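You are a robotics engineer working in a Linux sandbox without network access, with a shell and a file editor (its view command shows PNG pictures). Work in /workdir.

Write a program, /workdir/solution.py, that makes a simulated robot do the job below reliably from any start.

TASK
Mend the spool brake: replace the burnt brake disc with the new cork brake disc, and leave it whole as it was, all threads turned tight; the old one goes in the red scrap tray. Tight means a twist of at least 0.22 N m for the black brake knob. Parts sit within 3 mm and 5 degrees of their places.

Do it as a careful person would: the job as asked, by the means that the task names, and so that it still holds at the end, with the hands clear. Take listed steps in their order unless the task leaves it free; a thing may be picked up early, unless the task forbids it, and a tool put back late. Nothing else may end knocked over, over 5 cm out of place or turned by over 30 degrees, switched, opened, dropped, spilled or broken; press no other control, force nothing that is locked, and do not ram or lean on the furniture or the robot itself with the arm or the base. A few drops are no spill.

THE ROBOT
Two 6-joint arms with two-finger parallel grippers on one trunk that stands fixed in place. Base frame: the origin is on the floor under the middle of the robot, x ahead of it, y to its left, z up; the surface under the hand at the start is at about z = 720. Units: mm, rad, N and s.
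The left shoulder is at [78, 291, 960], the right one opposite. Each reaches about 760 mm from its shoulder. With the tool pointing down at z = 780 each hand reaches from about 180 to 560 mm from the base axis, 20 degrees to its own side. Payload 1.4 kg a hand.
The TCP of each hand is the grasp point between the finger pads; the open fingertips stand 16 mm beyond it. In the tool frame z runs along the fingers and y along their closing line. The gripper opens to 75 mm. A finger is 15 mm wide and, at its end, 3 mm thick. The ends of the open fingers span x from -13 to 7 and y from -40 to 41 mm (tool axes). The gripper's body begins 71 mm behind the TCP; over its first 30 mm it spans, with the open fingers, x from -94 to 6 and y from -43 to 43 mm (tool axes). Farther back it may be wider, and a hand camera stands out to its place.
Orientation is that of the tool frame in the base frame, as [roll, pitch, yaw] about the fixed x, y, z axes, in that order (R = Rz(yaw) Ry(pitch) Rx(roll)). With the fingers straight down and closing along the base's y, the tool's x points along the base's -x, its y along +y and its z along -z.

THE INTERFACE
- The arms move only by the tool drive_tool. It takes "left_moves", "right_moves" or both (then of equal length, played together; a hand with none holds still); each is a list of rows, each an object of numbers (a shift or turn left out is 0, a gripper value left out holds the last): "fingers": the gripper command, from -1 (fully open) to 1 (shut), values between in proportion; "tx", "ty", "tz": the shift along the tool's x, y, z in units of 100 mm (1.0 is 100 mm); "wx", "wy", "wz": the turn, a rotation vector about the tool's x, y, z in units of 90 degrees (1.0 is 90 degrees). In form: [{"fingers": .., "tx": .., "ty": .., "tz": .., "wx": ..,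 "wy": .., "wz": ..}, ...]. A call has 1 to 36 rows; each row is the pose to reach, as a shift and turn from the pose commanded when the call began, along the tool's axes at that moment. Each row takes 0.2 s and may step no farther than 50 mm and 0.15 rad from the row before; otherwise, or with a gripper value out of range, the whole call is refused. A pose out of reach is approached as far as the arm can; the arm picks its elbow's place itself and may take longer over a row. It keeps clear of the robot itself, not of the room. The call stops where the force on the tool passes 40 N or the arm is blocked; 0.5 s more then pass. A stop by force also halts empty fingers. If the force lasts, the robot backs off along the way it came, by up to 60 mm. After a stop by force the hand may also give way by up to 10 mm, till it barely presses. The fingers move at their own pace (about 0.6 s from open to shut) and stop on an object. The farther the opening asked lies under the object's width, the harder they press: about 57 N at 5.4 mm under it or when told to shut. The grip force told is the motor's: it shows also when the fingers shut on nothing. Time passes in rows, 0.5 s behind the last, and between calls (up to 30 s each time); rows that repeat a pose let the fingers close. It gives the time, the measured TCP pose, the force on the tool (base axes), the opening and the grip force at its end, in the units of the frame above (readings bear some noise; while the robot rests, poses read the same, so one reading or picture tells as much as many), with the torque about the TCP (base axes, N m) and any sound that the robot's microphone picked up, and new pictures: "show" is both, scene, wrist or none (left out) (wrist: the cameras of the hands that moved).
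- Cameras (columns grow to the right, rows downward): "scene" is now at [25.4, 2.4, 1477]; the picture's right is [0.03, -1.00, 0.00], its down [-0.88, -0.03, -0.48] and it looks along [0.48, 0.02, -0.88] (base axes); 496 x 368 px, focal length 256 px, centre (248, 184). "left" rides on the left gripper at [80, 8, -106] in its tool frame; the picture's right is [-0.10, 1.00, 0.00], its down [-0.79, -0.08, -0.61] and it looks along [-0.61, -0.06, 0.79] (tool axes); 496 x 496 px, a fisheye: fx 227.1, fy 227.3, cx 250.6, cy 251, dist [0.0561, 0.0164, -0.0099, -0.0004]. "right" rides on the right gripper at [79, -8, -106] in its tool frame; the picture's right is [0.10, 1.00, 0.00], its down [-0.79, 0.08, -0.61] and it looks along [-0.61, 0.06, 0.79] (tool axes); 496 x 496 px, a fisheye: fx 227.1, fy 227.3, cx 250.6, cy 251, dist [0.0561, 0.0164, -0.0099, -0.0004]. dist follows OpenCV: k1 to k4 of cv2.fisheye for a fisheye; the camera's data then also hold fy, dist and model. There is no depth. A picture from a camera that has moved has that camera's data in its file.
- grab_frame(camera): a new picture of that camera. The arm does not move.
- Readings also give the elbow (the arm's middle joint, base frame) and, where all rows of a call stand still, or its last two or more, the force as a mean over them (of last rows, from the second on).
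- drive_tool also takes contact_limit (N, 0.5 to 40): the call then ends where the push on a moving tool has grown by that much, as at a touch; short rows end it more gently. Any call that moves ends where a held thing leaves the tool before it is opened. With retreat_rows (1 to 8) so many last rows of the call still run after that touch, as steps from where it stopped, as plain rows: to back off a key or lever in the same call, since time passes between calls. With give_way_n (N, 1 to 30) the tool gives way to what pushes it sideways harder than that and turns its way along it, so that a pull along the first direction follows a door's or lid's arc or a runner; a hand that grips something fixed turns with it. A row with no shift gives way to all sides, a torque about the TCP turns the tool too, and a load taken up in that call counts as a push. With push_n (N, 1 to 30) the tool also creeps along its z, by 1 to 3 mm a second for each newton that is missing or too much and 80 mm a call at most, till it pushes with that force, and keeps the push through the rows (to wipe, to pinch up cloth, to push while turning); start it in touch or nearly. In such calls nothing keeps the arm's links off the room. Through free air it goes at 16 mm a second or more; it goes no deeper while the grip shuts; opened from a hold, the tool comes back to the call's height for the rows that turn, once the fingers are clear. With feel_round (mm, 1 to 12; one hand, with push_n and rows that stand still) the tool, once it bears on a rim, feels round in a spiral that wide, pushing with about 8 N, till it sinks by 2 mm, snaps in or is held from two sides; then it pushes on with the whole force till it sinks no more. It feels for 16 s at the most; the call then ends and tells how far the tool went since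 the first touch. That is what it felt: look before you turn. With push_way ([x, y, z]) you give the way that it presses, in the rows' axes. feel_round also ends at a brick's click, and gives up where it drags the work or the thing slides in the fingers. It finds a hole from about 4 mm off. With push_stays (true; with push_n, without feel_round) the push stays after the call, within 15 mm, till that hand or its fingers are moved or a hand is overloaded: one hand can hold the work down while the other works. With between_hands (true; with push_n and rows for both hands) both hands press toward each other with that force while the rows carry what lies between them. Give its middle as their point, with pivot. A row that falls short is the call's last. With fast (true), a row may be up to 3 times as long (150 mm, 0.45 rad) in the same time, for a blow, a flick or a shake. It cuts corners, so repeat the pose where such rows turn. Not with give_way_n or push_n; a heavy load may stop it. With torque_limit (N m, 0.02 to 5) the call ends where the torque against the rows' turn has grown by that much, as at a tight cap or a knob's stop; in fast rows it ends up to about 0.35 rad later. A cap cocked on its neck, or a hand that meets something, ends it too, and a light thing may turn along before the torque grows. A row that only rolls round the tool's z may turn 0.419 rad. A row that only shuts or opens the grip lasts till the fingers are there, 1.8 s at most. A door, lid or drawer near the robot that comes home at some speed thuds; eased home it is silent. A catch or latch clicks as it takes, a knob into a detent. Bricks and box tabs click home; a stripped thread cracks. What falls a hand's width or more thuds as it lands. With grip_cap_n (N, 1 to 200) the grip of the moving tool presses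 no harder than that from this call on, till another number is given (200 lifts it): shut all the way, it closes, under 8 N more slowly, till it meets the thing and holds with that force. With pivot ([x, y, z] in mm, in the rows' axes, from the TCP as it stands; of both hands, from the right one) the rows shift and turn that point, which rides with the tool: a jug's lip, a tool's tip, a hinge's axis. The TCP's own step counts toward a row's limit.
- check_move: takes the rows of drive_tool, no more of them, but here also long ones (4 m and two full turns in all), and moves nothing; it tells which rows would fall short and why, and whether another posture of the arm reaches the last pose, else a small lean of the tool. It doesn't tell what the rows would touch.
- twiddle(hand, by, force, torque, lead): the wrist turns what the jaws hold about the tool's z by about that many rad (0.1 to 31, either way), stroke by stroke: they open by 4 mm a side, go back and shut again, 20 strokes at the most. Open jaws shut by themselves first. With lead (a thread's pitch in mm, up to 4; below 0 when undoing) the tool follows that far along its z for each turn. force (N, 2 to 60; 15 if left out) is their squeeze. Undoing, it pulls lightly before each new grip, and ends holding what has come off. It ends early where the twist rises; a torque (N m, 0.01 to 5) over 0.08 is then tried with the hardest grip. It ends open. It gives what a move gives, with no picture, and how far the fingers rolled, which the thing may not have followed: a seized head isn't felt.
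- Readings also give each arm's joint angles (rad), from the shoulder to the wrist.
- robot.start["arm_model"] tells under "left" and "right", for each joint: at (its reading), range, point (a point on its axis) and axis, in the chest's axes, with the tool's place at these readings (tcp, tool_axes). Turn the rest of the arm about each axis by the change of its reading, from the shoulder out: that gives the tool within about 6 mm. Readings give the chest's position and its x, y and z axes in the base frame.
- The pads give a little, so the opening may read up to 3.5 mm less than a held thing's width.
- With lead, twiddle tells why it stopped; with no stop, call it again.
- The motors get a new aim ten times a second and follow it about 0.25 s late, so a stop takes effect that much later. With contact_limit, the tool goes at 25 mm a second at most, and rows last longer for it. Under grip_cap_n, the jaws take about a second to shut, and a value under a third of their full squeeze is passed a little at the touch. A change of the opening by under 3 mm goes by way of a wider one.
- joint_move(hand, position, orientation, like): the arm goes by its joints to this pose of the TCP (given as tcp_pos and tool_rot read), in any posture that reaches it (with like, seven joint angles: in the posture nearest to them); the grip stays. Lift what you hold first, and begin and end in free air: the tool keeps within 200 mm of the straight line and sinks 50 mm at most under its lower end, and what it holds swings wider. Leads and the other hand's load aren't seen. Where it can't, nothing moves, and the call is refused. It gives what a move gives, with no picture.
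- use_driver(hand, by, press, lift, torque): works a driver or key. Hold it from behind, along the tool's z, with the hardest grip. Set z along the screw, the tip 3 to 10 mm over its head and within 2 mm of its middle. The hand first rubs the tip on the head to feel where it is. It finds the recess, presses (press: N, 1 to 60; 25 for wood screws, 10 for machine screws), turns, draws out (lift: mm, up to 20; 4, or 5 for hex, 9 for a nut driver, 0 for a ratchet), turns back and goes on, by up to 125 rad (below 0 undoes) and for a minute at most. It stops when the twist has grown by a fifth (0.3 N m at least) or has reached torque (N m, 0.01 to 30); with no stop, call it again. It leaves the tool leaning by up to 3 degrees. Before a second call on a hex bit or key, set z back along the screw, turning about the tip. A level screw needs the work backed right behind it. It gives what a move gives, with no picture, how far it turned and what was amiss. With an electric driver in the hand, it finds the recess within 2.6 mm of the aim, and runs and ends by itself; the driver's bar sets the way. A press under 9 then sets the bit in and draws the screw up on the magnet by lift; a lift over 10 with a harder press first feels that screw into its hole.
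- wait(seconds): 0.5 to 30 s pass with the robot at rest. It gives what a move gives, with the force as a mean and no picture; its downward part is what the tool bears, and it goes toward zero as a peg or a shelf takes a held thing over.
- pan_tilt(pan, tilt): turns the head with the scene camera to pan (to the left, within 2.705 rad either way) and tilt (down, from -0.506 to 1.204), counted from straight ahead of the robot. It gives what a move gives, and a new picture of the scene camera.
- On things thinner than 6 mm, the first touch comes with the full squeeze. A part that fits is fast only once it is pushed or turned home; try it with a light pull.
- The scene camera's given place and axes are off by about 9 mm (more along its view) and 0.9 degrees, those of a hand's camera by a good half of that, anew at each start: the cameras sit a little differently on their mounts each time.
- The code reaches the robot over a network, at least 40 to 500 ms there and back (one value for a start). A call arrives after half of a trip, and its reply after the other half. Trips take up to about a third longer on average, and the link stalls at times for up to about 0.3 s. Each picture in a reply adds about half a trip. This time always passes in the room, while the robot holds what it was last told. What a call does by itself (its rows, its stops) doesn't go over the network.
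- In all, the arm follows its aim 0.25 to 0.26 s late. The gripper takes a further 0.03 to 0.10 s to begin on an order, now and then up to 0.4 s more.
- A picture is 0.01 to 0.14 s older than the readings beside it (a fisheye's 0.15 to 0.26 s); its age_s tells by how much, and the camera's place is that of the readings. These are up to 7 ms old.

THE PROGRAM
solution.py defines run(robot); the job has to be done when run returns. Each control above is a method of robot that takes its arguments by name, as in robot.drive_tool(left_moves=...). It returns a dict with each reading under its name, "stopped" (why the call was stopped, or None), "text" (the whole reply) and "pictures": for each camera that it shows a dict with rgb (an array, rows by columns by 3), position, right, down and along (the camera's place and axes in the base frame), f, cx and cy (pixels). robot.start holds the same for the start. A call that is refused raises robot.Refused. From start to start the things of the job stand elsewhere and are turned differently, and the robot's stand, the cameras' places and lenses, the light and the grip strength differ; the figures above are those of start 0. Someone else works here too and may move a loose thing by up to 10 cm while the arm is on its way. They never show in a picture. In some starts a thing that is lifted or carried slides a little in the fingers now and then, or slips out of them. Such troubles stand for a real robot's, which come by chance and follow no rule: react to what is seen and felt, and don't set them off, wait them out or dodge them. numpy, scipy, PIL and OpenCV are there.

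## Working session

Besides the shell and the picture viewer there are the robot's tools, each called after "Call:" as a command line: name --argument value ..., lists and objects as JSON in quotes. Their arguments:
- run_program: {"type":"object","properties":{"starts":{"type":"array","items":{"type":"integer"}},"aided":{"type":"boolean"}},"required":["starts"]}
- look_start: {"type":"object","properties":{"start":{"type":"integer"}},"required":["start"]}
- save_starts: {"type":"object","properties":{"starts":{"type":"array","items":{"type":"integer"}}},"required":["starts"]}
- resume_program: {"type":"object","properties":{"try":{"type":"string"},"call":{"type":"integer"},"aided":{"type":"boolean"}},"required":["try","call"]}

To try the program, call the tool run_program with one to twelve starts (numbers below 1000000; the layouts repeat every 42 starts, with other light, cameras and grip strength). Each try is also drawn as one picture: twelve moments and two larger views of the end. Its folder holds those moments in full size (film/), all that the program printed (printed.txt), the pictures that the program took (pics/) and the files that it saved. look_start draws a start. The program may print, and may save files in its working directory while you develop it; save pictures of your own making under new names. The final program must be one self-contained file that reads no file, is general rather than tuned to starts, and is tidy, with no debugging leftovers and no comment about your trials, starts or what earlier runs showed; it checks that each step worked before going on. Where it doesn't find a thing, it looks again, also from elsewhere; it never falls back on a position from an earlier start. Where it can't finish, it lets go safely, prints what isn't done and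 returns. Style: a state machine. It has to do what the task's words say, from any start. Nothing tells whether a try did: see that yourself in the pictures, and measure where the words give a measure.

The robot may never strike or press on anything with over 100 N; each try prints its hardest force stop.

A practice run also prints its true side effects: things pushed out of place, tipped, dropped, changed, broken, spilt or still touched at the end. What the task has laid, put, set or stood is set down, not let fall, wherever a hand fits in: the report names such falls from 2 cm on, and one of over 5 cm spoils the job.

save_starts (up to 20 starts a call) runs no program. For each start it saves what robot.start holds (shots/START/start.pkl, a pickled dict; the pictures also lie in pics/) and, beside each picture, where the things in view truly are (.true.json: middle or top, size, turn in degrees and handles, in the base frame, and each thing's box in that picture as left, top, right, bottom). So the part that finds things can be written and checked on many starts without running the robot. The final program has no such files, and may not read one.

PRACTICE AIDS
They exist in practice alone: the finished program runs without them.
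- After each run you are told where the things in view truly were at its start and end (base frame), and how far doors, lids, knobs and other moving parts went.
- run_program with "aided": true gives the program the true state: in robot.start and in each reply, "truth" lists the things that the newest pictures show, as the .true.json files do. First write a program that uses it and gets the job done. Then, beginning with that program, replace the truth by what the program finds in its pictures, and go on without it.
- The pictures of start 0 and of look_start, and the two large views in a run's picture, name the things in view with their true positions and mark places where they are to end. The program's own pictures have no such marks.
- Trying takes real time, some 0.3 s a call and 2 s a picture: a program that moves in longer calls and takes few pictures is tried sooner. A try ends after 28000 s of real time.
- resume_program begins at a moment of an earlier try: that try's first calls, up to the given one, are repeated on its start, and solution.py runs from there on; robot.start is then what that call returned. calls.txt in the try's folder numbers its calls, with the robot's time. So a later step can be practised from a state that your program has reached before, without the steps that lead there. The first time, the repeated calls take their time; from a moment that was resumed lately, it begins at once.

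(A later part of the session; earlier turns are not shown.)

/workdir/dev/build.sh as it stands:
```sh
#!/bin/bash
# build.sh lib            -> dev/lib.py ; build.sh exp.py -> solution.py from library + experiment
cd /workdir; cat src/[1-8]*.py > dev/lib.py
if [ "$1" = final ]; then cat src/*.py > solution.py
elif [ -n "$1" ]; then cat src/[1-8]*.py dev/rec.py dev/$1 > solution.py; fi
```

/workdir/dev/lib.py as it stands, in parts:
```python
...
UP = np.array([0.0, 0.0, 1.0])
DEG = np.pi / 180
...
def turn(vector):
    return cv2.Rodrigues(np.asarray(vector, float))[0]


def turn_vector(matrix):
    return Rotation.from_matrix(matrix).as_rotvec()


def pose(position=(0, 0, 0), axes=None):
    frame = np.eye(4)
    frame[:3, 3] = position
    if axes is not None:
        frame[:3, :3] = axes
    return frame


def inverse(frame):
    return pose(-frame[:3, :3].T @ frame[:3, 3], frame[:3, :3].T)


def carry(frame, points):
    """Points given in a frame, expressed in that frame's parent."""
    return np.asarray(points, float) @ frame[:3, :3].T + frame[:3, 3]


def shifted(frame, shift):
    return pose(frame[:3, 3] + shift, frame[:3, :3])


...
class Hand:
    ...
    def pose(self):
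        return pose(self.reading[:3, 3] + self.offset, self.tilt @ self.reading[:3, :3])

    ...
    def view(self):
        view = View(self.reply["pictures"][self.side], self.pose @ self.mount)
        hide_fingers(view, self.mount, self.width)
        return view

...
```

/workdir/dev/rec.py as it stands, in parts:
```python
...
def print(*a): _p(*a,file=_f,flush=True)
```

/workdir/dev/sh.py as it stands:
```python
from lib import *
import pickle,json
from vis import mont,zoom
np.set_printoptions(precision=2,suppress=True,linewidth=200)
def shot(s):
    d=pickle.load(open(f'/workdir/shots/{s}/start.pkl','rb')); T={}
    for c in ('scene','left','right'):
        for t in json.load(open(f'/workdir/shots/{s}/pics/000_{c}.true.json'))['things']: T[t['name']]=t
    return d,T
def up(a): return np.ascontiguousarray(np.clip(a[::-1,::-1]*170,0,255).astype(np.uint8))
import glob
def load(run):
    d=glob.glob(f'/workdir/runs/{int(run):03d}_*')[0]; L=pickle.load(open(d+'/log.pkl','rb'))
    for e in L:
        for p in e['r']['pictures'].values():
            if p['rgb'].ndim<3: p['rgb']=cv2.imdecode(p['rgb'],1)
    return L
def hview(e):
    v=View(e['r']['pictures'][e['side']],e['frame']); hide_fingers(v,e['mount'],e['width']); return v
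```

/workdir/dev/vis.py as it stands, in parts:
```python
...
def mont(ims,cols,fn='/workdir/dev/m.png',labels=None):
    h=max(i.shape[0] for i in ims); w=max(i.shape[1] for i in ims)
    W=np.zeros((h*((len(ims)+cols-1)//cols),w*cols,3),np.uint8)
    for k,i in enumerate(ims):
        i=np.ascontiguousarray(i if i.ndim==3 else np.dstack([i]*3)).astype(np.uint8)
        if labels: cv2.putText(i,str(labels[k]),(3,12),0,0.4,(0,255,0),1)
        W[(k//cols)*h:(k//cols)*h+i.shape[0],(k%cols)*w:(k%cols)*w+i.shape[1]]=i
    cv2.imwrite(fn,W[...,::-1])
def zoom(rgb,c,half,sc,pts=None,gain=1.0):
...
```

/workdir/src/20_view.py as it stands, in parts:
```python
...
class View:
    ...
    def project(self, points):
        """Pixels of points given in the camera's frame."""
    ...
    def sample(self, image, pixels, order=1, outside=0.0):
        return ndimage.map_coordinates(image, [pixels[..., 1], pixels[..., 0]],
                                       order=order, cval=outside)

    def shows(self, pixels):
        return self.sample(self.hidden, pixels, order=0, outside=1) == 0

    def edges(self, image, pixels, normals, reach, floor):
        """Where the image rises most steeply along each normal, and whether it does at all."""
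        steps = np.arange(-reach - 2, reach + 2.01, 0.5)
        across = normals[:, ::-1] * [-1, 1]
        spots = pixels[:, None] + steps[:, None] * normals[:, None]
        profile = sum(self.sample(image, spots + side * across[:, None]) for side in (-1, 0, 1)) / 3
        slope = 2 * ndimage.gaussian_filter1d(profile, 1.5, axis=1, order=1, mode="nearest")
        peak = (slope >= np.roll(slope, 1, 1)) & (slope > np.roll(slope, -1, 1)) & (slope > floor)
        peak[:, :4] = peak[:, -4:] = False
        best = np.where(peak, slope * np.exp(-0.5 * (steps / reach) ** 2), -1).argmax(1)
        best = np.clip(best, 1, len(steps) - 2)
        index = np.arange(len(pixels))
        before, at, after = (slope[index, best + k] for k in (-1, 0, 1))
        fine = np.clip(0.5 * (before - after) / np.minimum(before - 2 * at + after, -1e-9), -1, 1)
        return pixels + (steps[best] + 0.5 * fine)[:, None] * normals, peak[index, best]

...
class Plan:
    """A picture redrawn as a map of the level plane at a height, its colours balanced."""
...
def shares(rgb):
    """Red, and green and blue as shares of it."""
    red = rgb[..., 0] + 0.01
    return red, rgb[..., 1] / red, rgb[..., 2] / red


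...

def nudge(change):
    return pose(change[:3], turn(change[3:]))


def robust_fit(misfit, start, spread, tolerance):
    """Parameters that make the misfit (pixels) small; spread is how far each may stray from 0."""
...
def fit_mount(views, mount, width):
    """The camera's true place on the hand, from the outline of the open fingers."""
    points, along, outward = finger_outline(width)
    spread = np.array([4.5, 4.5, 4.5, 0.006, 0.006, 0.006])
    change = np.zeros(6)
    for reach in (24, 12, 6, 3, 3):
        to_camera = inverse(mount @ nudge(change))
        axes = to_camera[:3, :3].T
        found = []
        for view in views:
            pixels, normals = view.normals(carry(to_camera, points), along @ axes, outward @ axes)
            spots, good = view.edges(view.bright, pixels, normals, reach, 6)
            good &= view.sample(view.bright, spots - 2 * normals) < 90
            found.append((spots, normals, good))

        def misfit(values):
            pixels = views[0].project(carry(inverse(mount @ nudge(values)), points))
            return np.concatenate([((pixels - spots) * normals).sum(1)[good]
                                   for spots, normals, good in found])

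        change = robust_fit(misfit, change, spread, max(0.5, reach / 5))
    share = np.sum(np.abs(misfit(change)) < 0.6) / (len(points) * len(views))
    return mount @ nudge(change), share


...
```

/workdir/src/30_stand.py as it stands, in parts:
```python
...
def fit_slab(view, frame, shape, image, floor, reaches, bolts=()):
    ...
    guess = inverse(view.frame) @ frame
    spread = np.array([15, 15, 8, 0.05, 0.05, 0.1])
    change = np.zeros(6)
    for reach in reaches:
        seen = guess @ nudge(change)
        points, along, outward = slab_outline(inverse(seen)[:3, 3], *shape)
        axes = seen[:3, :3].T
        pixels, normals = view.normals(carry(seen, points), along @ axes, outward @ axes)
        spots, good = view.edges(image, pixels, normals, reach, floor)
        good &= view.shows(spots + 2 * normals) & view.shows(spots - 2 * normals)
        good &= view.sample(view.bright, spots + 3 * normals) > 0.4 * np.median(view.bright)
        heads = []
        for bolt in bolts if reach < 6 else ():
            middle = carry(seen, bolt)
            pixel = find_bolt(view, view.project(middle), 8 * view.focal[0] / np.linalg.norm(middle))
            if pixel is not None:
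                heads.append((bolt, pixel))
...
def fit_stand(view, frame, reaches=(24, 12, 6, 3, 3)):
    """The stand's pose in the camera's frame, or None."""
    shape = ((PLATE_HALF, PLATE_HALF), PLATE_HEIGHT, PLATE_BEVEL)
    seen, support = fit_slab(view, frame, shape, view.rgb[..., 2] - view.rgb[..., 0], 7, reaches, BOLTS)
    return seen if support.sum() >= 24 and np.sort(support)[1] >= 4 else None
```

View /workdir/dev/m.png

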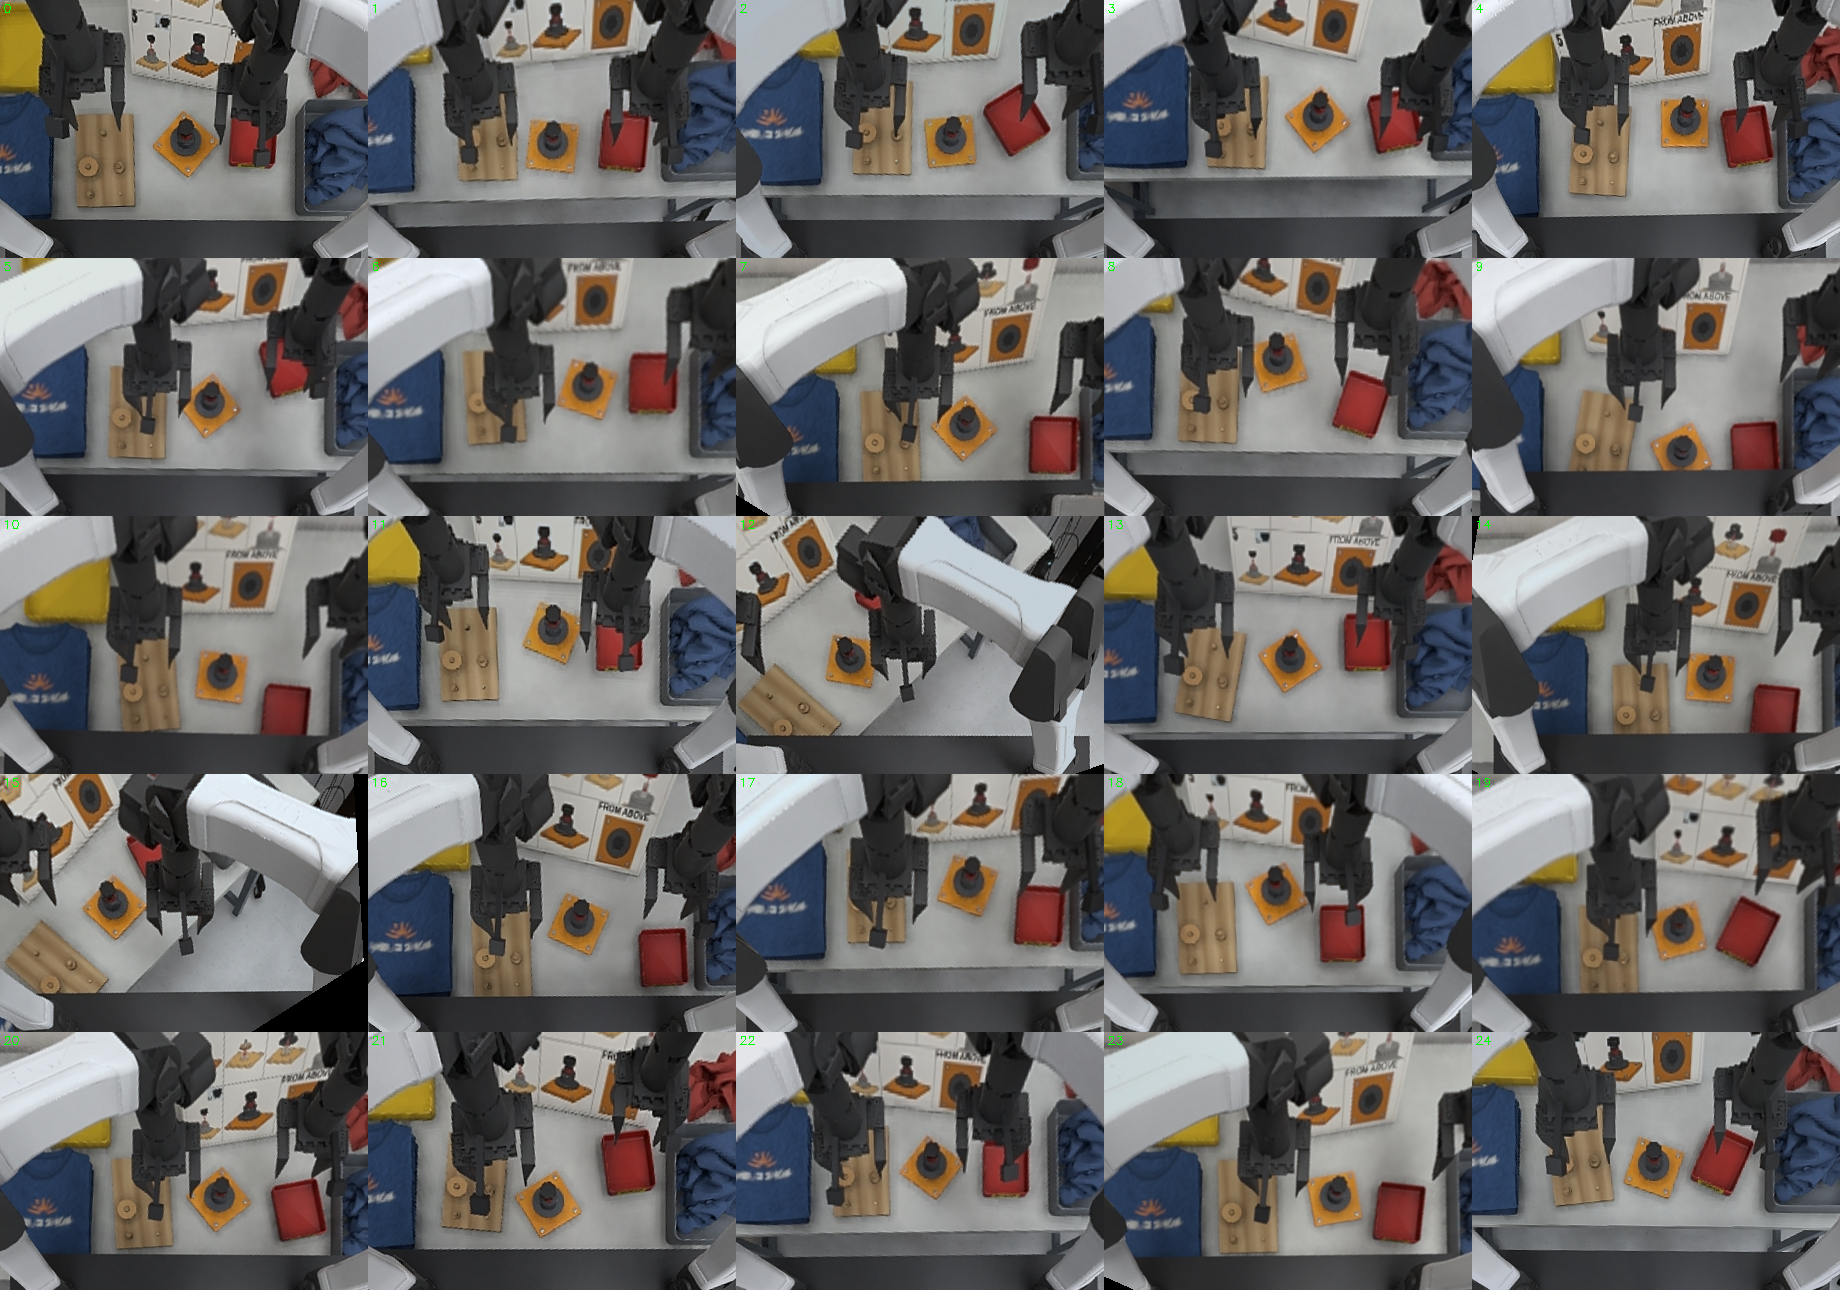

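```bash
cd /workdir; (head -16 runs/007_start0/out.txt; tail -9 runs/007_start0/out.txt) | cut -c1-200; tail -3 runs/007_start0/calls.txt | cut -c1-200; cat dev/e5.py; cd dev; python3 - <<'E'
from sh import *
L=load(11)
c=[e for e in L if e['call']=='check_move']
print(len(c)); 
for e in c[:2]+c[-1:]: print({k:(v if k!='text' else v[:700]) for k,v in e['r'].items()})
E
```

```text
mount [  78.7  -10.7 -110.8] 0.8947368421052632
  servo [ 1.9 -1.9 -0.9] [ 0.   0.1 -0.6] [-7.6  4.3  4.9]
  servo [-1.2 -1.7 -3. ] [-0.2  0.3  0. ] [-7.5  4.4  5. ]
  servo [ 0.1 -0.2 -0.3] [ 0.  -0.1 -0.3] [-7.6  4.3  5. ]
  servo [ 0.3 -0.2  0.6] [0.2 0.1 0.1] [-7.9  4.8  4.9]
station [-6.6  0.4  3.9] [ 2.8 -1.7 -3.8]
station [-6.9  3.1  4.6] [ 2.6 -2.  -3.9]
station [-6.3  7.7  4. ] [ 2.4 -3.5 -3.7]
down None tip [ 0.3  2.  83.7] aim [-1.2  0.7 80.7] w 59.9 F [-0.3  0.8 -0.6] M [-5.  2. -1.] ([416.0, -6.0, 804.0], -130.0, 0) []
shut None tip [-0.4  0.  83.4] aim [-1.   0.1 80.5] w 41.7 F [1.7 3.3 2.1] M [-50.   4.  -2.] ([416.0, -6.0, 804.0], -130.0, 0) []
turned None tip [ 0.6 -0.6 83.7] aim [ 0.7 -1.4 80.6] w 41.6 F [-2.7 -1.8  0.1] M [ 28. -58.  -5.] ([416.0, -6.0, 804.0], -41.0, 0) []
   pull None tip [ 0.5 -0.5 83.7] aim [ 0.6 -1.3 90.4] w 41.6 F [-2.8 -1.7 -4.1] M [ 26. -49.  -5.] ([416.0, -6.0, 804.0], -41.0, 0) []
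shut None tip [-0.8  0.1 82.3] aim [-0.8 -0.3 80.3] w 41.7 F [-0.5 -0.6  1.2] M [ 13. -10.   0.] ([416.0, -6.0, 804.0], -40.0, 0) []
turned None tip [ 0.4 -0.8 82.6] aim [ 0.8 -1.2 80.6] w 41.7 F [-0.8 -0.3  0.3] M [ 7. 14. -7.] ([416.0, -6.0, 805.0], 48.0, 0) []
   pull None tip [ 0.5 -1.  82.6] aim [ 0.8 -1.4 90.3] w 41.7 F [-3.1 -3.1 -4.9] M [ 24. -49.  -6.] ([416.0, -6.0, 805.0], 49.0, 0) []
turned None tip [ 0.2 -2.1 81.8] aim [ 1.  -1.8 81.5] w 41.8 F [-0.6 -2.   1.2] M [ 1. 24. -8.] ([416.0, -6.0, 805.0], 138.0, 0) []
turned None tip [ 0.2 -2.1 89. ] aim [ 0.6 -1.8 87.6] w 41.8 F [-1.3 -2.2 -0.1] M [ 22. -10.  -7.] ([416.0, -5.0, 812.0], -63.0, 0) []
   pull None tip [ 0.2 -2.  89. ] aim [ 0.9 -1.7 97.2] w 41.8 F [-3.2 -2.6 -4.5] M [18. 16. -8.] ([416.0, -5.0, 812.0], -63.0, 0) []
turned None tip [ 0.2 -2.3 90.3] aim [ 0.7 -1.7 88.7] w 41.9 F [-2.3 -2.8  0.4] M [ 36. -42.  -1.] ([416.0, -5.0, 812.0], 26.0, 0) []
   pull None tip [ 0.2 -2.4 90.3] aim [ 0.9 -1.6 98.2] w 41.9 F [-4.4 -3.3 -4.3] M [ 34. -48.  -7.] ([416.0, -5.0, 812.0], 26.0, 0) []
turned None tip [ 0.3 -2.2 90.9] aim [ 0.7 -1.7 88.6] w 41.9 F [-2.6 -2.1  0.3] M [ 35. -40.  -6.] ([416.0, -5.0, 812.0], 115.0, 0) []
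   pull None tip [ 0.4 -2.4 91. ] aim [ 1.1 -2.  98.3] w 41.9 F [-3.6 -2.  -3.7] M [ 32. -54.  -9.] ([416.0, -5.0, 812.0], 116.0, 0) []
turned None tip [ 0.5 -1.2 91.1] aim [ 0.9 -1.5 88.6] w 41.7 F [-2.1 -0.6 -0.1] M [ 0. -5. -4.] ([416.0, -5.0, 813.0], -155.0, 1) []
   pull None tip [-1.  -2.8 95.3] aim [ 0.8 -1.9 98.2] w 41.7 F [-0.6  0.  -0.8] M [-4. -4. -3.] ([414.0, -6.0, 817.0], -155.0, 2) []
up None tip [ -0.9  -2.8 123.1] aim [  1.   -1.4 128.4] w 41.7 F [ 0.5  0.  -0.5] M [ 2. -3. -4.] ([414.0, -6.0, 845.0], -155.0, 2) []
177 343.4 s drive_tool
178 345.3 s drive_tool
179 347.4 s drive_tool
import re
def main(robot):
    H=Hand(robot,'left'); H.go(pose([380,300,950],tool_axes(0,0.2)),opening=64)
    out=[]
    for zl in (739,775):
      for lean in (-30,-20,-10,0,10,20,30,40):
        row=[]
        for yaw in range(-70,151,20):
            A=tool_axes(yaw*DEG,lean*DEG); xs=np.arange(290,150,-4.); rows=[]
            for T in [pose([300,390,900],A)]+[pose(np.array([x,390,zl])-A@FINGERTIP,A) for x in xs]:
                step=inverse(H.command)@T; v=np.r_[step[:3,3]/100,turn_vector(step[:3,:3])/(90*DEG)]
                rows.append(dict(zip(("tx","ty","tz","wx","wy","wz"),v.tolist())))
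            t=robot.check_move(left_moves=rows)['text']; m=re.search(r'row ([\d, to]+)',t)
            if not m: x=150;why=''
            else:
                k=int(re.findall(r'\d+',m.group(1))[0]); x=xs[k-2]+4 if k>1 else 999; why='' if 'body' in t else 'j'
            out.append((zl,lean,yaw,x,why,t)); row.append('%4d%1s'%(x,why))
        print(zl,'%3d'%lean,''.join(row))
    pickle.dump(out,open('probe.pkl','wb'))
192
{'stopped': None, 'text': "left hand would fall short: row 24, 25, 26, 27, 28, 29, 30, 31, 32, 33, 34, 35, 36 (row 24: the arm would meet the robot's body; short by 6.0 mm and 0.0 rad; no clear posture reaches the last pose from here)", 'left hand would fall short': "row 24, 25, 26, 27, 28, 29, 30, 31, 32, 33, 34, 35, 36 (row 24: the arm would meet the robot's body; short by 6.0 mm and 0.0 rad; no clear posture reaches the last pose from here)", 'pictures': {}}
{'stopped': None, 'text': "left hand would fall short: row 29, 30, 31, 32, 33, 34, 35, 36 (row 29: the arm would meet the robot's body; short by 7.0 mm and 0.0 rad; no clear posture reaches the last pose from here; it does with the tool turned by [0.401, 0.332, 0.0] rad about the base axes)", 'left hand would fall short': "row 29, 30, 31, 32, 33, 34, 35, 36 (row 29: the arm would meet the robot's body; short by 7.0 mm and 0.0 rad; no clear posture reaches the last pose from here; it does with the tool turned by [0.401, 0.332, 0.0] rad about the base axes)", 'pictures': {}}
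{'stopped': None, 'text': 'left hand would fall short: row 1, 2, 3, 4, 5, 6, 7, 8, 9, 10, 11, 12, 13, 14, 15, 16, 17, 18, 19, 20, 21, 22, 23, 24, 25, 26, 27, 28, 29, 30, 31, 32, 33, 34, 35, 36 (row 1: joint 6 at its end (1 is at the shoulder); short by 25.0 mm and 0.541 rad; no clear posture reaches the last pose from here)', 'left hand would fall short': 'row 1, 2, 3, 4, 5, 6, 7, 8, 9, 10, 11, 12, 13, 14, 15, 16, 17, 18, 19, 20, 21, 22, 23, 24, 25, 26, 27, 28, 29, 30, 31, 32, 33, 34, 35, 36 (row 1: joint 6 at its end (1 is at the shoulder); short by 25.0 mm and 0.541 rad; no clear posture reaches the last pose from here)', 'pictures': {}}
```

```bash
cd /workdir/dev; cat > a16.py <<'E'
from sh import *
L=pickle.load(open('/workdir/runs/008_start0/log.pkl','rb'))
g=lambda i:np.asarray(L[i]['r']['pictures']['right']['rgb'])
ims=[zoom(g(12),(257,180),75,3,gain=1.8),zoom(g(15),(270,190),75,3,gain=1.8),zoom(g(17),(268,170),75,3,gain=1.8),zoom(g(1),(255,235),50,4.5,gain=2),zoom(g(3),(255,205),50,4.5,gain=2),zoom(g(2),(255,235),50,4.5,gain=2)]
mont(ims,3)
E
python3 a16.py
```

```text
(no output)
```

View /workdir/dev/m.png

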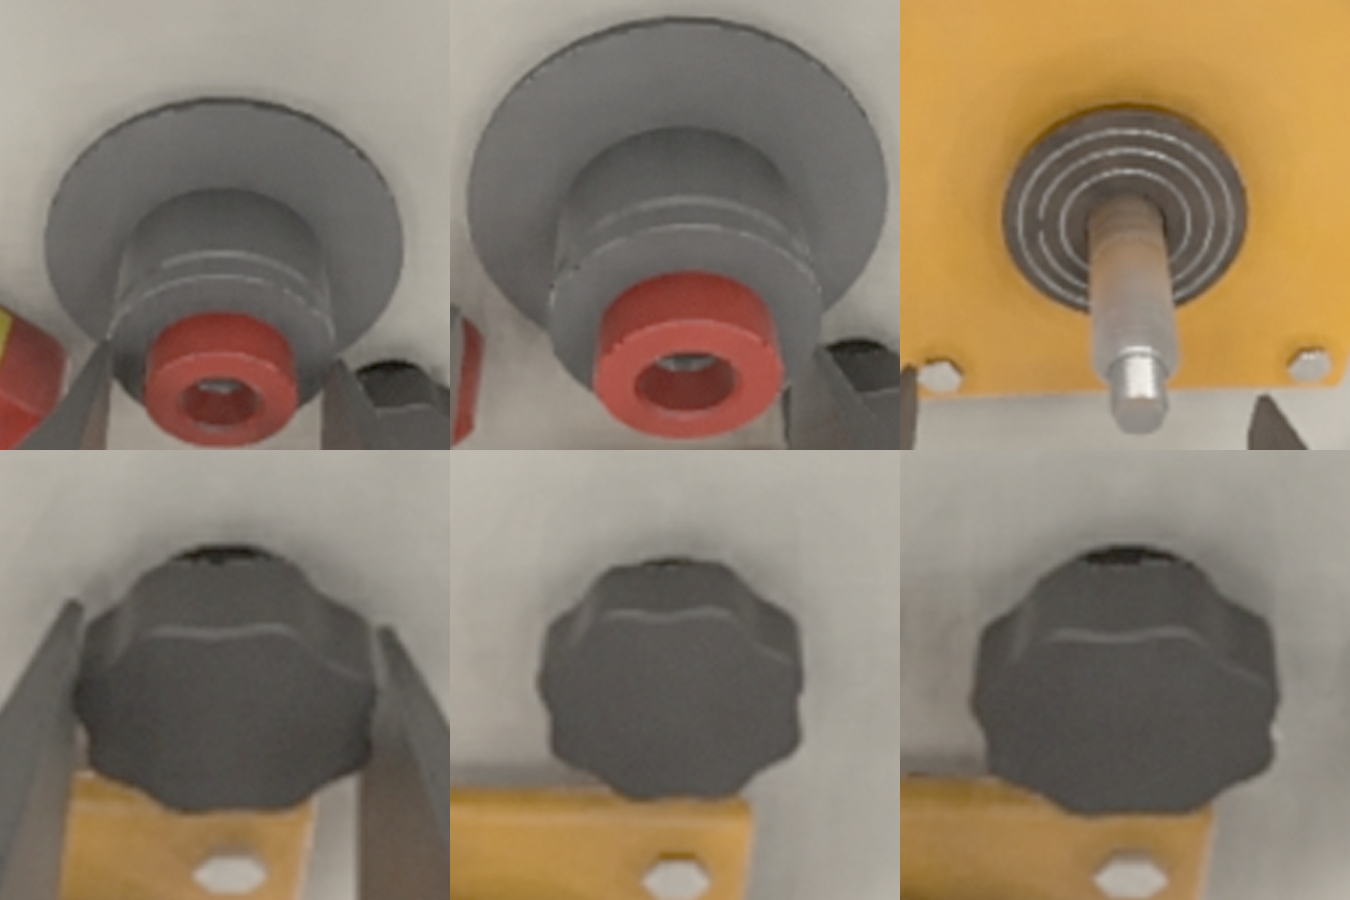

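```bash
cd /workdir; python3 - <<'E'
import re
s=open('src/20_view.py').read()
old=s[s.index('    def edges(self'):s.index('        peak = (slope >=')]
new='''    def edges(self, images, pixels, normals, reach, floor):
        """The nearest edge along each normal, and whether there is one.

        In a single image an edge is a rise; in several it is a change of any kind."""
        steps = np.arange(-reach - 2, reach + 2.01, 0.5)
        across = normals[:, ::-1] * [-1, 1]
        spots = pixels[:, None] + steps[:, None] * normals[:, None]
        profiles = [sum(self.sample(image, spots + side * across[:, None]) for side in (-1, 0, 1))
                    for image in images]
        slopes = ndimage.gaussian_filter1d(profiles, 1.5, order=1, mode="nearest") * 2 / 3
        slope = slopes[0] if len(images) == 1 else np.linalg.norm(slopes, axis=0)
'''
s=s.replace(old,new).replace('view.edges(view.bright,','view.edges([view.bright],')
open('src/20_view.py','w').write(s)
s=open('src/30_stand.py').read()
s=s.replace('view.edges(image,','view.edges([image],')
open('src/30_stand.py','w').write(s)
E
cat > src/40_parts.py <<'E'


# ---------------------------------------------------------------- the round parts

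class Part:
    """A stack of cylinders (radius, bottom, top), and what is known of its whereabouts."""

    def __init__(self, name, cylinders, colour, seat, width, low):
        self.name, self.cylinders, self.colour = name, cylinders, colour
        self.seat = seat        # height of its underside over the table when fitted
        self.width = width      # where the fingers hold it
        self.low = low          # height of the fingertips over its underside
        self.radius, _, self.brim = max(cylinders)
        self.height = cylinders[-1][2]
        self.frame = None       # of the middle of its underside
        self.place = None

    def contrast(self, view):
        """Images in which the part's outline shows."""
        red, green, blue = np.moveaxis(view.rgb, -1, 0)
        if self.colour is is_cork:
            return [red, green, blue]
        return [green - red] if self.colour is is_red else [view.bright]

    def covers(self, eye, points):
        """Whether the part lies on the lines of sight through these points of its frame."""
        rays = points - eye
        nearest = -(rays[:, :2] @ eye[:2]) / (rays[:, :2] ** 2).sum(1)
        hit = np.zeros(len(points), bool)
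        for radius, bottom, top in self.cylinders:
            ends = (np.array([[bottom], [top]]) - eye[2]) / rays[:, 2]
            closest = eye + np.clip(nearest, ends.min(0), ends.max(0))[:, None] * rays
            hit |= np.hypot(closest[:, 0], closest[:, 1]) < radius
        return hit

    def rims(self):
        """Points on the cylinders' rims, and the outward direction at each."""
        angles = np.arange(48) * np.pi / 24
        spokes = np.stack([np.cos(angles), np.sin(angles), 0 * angles], 1)
        points = [radius * spokes + height * UP
                  for radius, *heights in self.cylinders for height in heights]
        return np.vstack(points), np.tile(spokes, (len(points), 1))

    def outline(self, eye):
        """The rim points that show as edges from a point of the part's frame."""
        points, outward = self.rims()
        if self.colour is is_cork:
            shown = points[:, 2] == self.height
        else:
            shown = ~self.covers(eye, points + 0.3 * outward)
        return points[shown], np.cross(UP, outward[shown]), outward[shown]

    def hide(self, view):
        """Marks what the part covers in a picture."""
        mask = np.zeros_like(view.hidden)
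        for points in self.rims()[0].reshape(len(self.cylinders), -1, 3):
            pixels = np.int32(np.round(view.pixels(carry(self.frame, points))))
            cv2.fillConvexPoly(mask, cv2.convexHull(pixels), 1)
        view.hidden |= cv2.dilate(mask, np.ones((5, 5), np.uint8))


def fit_part(view, part, frame, spread, reaches=(10, 6, 3, 3)):
    """A part's pose, and how well the picture bears it out (0 to 1).

    Spread is how far the guess may be off along and about its own axes."""
    guess = inverse(view.frame) @ frame
    images, change = part.contrast(view), np.zeros(6)
    for reach in reaches:
        seen = guess @ nudge(change)
        points, along, outward = part.outline(inverse(seen)[:3, 3])
        axes = seen[:3, :3].T
        pixels, normals = view.normals(carry(seen, points), along @ axes, outward @ axes)
        spots, good = view.edges(images, pixels, normals, reach, 3)
        shown = view.shows(pixels + 2 * normals) & view.shows(pixels - 2 * normals)
        good &= shown

        def misfit(values):
            pixels = view.project(carry(guess @ nudge(values), points))
            return ((pixels - spots) * normals).sum(1)[good]

        change = robust_fit(misfit, change, np.array(spread, float), max(0.8, reach / 5))
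    seen = guess @ nudge(change)
    rim, outward = part.rims()
    face = view.project(carry(seen, (rim - 4 * outward)[rim[:, 2] == part.brim]))
    rgb = np.stack([view.sample(view.rgb[..., k], face) for k in range(3)], -1) / view.white
    coloured = np.sum(part.colour(rgb) & view.shows(face)) / max(view.shows(face).sum(), 12)
    sharp = np.sum(np.abs(misfit(change)) < 1.5) / max(shown.sum(), 0.5 * len(points))
    return view.frame @ seen, sharp * min(1.0, 1.5 * coloured)


def part_candidates(view, part, middle, half, count=4):
    """Likely places of a part that stands upright within a square, at the height of its middle."""
    plan = Plan(view, middle, half + part.radius, middle[2] + part.brim, 2.0)
    smooth = ndimage.gaussian_filter(plan.rgb, (0.8, 0.8, 0))
    slope_x, slope_y = np.gradient(np.log(smooth + 0.1), axis=(0, 1))
    inside = ndimage.binary_erosion(plan.seen, iterations=2)
    coloured = plan.mask(part.colour).astype(float)
    rim, face = 0.0, 0.0
    for angle in np.arange(24) * np.pi / 12:
        cos, sin = np.cos(angle), np.sin(angle)
        across = np.linalg.norm(slope_x * cos + slope_y * sin, axis=-1)
        along = np.linalg.norm(slope_y * cos - slope_x * sin, axis=-1)
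        edge = np.clip((across - 2 * along) / 0.08, 0, 1) * inside
        spoke = np.array([cos, sin]) / plan.cell
        rim = rim + np.roll(edge, np.int32(np.round(-spoke * part.radius)), (0, 1))
        face = face + np.roll(coloured, np.int32(np.round(-spoke * (part.radius - 5))), (0, 1))
    score = ndimage.gaussian_filter(rim * face, 0.7)
    score[np.abs(plan.points[..., :2] - middle[:2]).max(-1) > half] = 0
    peaks = (score == ndimage.maximum_filter(score, 9)) & (score > 50)
    return plan.points[peaks][np.argsort(-score[peaks])[:count]] - part.brim * UP
E
python3 - <<'E'
s=open('/workdir/src/20_view.py').read()
s=s.replace('''def nudge(change):''','''def is_cork(rgb):
    red, green, blue = shares(rgb)
    return (red > 0.3) & (green > 0.6) & (green < 0.92) & (blue > 0.35) & (blue < 0.78)


def is_dark(rgb):
    red, green, blue = shares(rgb)
    return (rgb.max(-1) < 0.62) & (green > 0.65) & (blue > 0.5) & (blue < 1.45)


def nudge(change):''')
open('/workdir/src/20_view.py','w').write(s)
E
dev/build.sh; cd dev; cat > parts.py <<'E'
from sh import *
knob=Part('knob',[(14,0,12),(21,12,24)],is_dark,72,42,5)
hub=Part('hub',[(45,0,4),(24.5,4,36)],is_dark,24,49,14)
bush=Part('bush',[(16,0,12)],is_red,60,32,2.5)
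burnt=Part('burnt',[(28,0,6)],is_dark,18,56,-3.5)
cork=Part('cork',[(28,0,6)],is_cork,18,56,-3.5)
def draw(v,part,F,sc=3,half=60,gain=1.6):
    seen=inverse(v.frame)@F; p,_,_=part.outline(inverse(seen)[:3,3]); px=v.pixels(carry(F,p)); sh=v.shows(px)
    return zoom(v.rgb,px.mean(0),half,sc,[(px[sh],(0,255,0)),(px[~sh],(255,0,255))],gain=gain)
E
cat > a17.py <<'E'
from parts import *
L=pickle.load(open('/workdir/runs/008_start0/log.pkl','rb'))
S=pose([416,-5.5,720],turn([0,0,-130*DEG]))
ims=[]
for i,ps in [(5,(hub,bush)),(6,(hub,bush)),(8,(hub,bush)),(10,(hub,bush)),(17,(burnt,)),(18,(burnt,)),(19,(burnt,)),(20,(burnt,))]:
    e=L[i]; v=hview(e); s=fit_stand(v,S); v.frame=S@inverse(s)
    for p in ps:
        F0=pose([416,-5.5,720+p.seat],turn([0,0,0.7]))
        F,q=fit_part(v,p,shifted(F0,[2,-2,2]),[6,6,6,.02,.02,1e-3]); F2,q2=fit_part(v,p,F0,[6,6,6,.1,.1,1e-3])
        print(i,p.name,(inverse(F0)@F)[:3,3],round(q,2),'free',(inverse(F0)@F2)[:3,3],turn_vector((inverse(F0)@F2)[:3,:3])/DEG, 'cand',part_candidates(v,p,F0[:3,3]+[40,30,0],120)[:2,:2].ravel())
        ims.append(draw(v,p,F))
for i in (2,3):
    v=hview(L[i]); F0=pose([305,-53,720]); F,q=fit_part(v,knob,F0,[6,6,6,.02,.02,1e-3]); print(i,F[:3,3],q,part_candidates(v,knob,F0[:3,3]+[40,30,0],120)[:,:2].ravel()); ims.append(draw(v,knob,F))
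v=hview(L[0]); F0=pose([303,-56,751]); F,q=fit_part(v,knob,F0,[6,6,6,.02,.02,1e-3]); print(F[:3,3],q); ims.append(draw(v,knob,F))
mont(ims,5)
E
python3 a17.py
```

```text
5 hub [-1.29 -0.25  2.74] 1.0 free [-1.29 -0.25  2.73] [0.15 0.09 0.  ] cand [415.   -4.5 407.  -44.5]
5 bush [ 0.42 -0.37 -0.2 ] 0.96 free [ 0.65 -0.37 -0.4 ] [ 0.01 -1.45 -0.  ] cand [416.   -7.5 396.   -3.5]
6 hub [-1.65 -0.38  2.76] 0.9 free [-1.64 -0.38  2.75] [ 0.18 -0.18  0.  ] cand [415.   -6.5 409.  -46.5]
6 bush [ 0.22 -0.58  0.04] 1.0 free [ 0.45 -0.59 -0.17] [-0.8  -1.25  0.  ] cand [416.   -7.5 412.  -29.5]
8 hub [-1.64 -0.44  2.22] 0.91 free [-1.62 -0.44  2.21] [ 0.23 -0.44  0.  ] cand [415.   -6.5 445.    9.5]
8 bush [ 0.03 -0.64  0.21] 0.93 free [-0.05 -0.66  0.26] [-0.45  0.56 -0.  ] cand [416.   -7.5]
10 hub [-1.53 -0.66  1.98] 0.89 free [-1.54 -0.66  1.98] [ 0.15  0.21 -0.  ] cand [413.   -8.5 405.  -46.5]
10 bush [ 0.96 -0.56 -0.47] 0.93 free [ 0.85 -0.56 -0.39] [-0.02  0.74 -0.  ] cand [416.   -7.5]
17 burnt [-0.25 -0.29  0.57] 0.9 free [-0.27 -0.3   0.61] [-0.27  0.3   0.  ] cand [416.   -5.5 424.   30.5]
18 burnt [-0.9  -0.4   0.92] 0.92 free [-0.9  -0.4   0.93] [ 0.05  0.11 -0.  ] cand [416.   -5.5 422.   20.5]
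19 burnt [-0.91 -0.43  1.02] 0.9 free [-0.94 -0.43  1.07] [-0.04  0.46 -0.  ] cand [416.   -5.5 450.    2.5]
20 burnt [-0.85 -0.34  0.64] 0.9 free [-0.82 -0.33  0.61] [-0.22 -0.3  -0.  ] cand [416.   -5.5 422.   22.5]
2 [301.55 -59.01 720.56] 0.873015873015873 [300. -60. 292. -70. 392. -10. 370. -24.]
3 [301.46 -58.45 720.58] 0.9333333333333333 [302. -60. 416.   0. 390. -14. 410.  22.]
[303.84 -56.85 750.02] 0.9523809523809523/workdir/dev/vis.py:36: RuntimeWarning: invalid value encountered in power
  if gain!=1: im=(255*(im/255.)**(1/gain)).astype(np.uint8)
/workdir/dev/vis.py:36: RuntimeWarning: invalid value encountered in cast
  if gain!=1: im=(255*(im/255.)**(1/gain)).astype(np.uint8)
```

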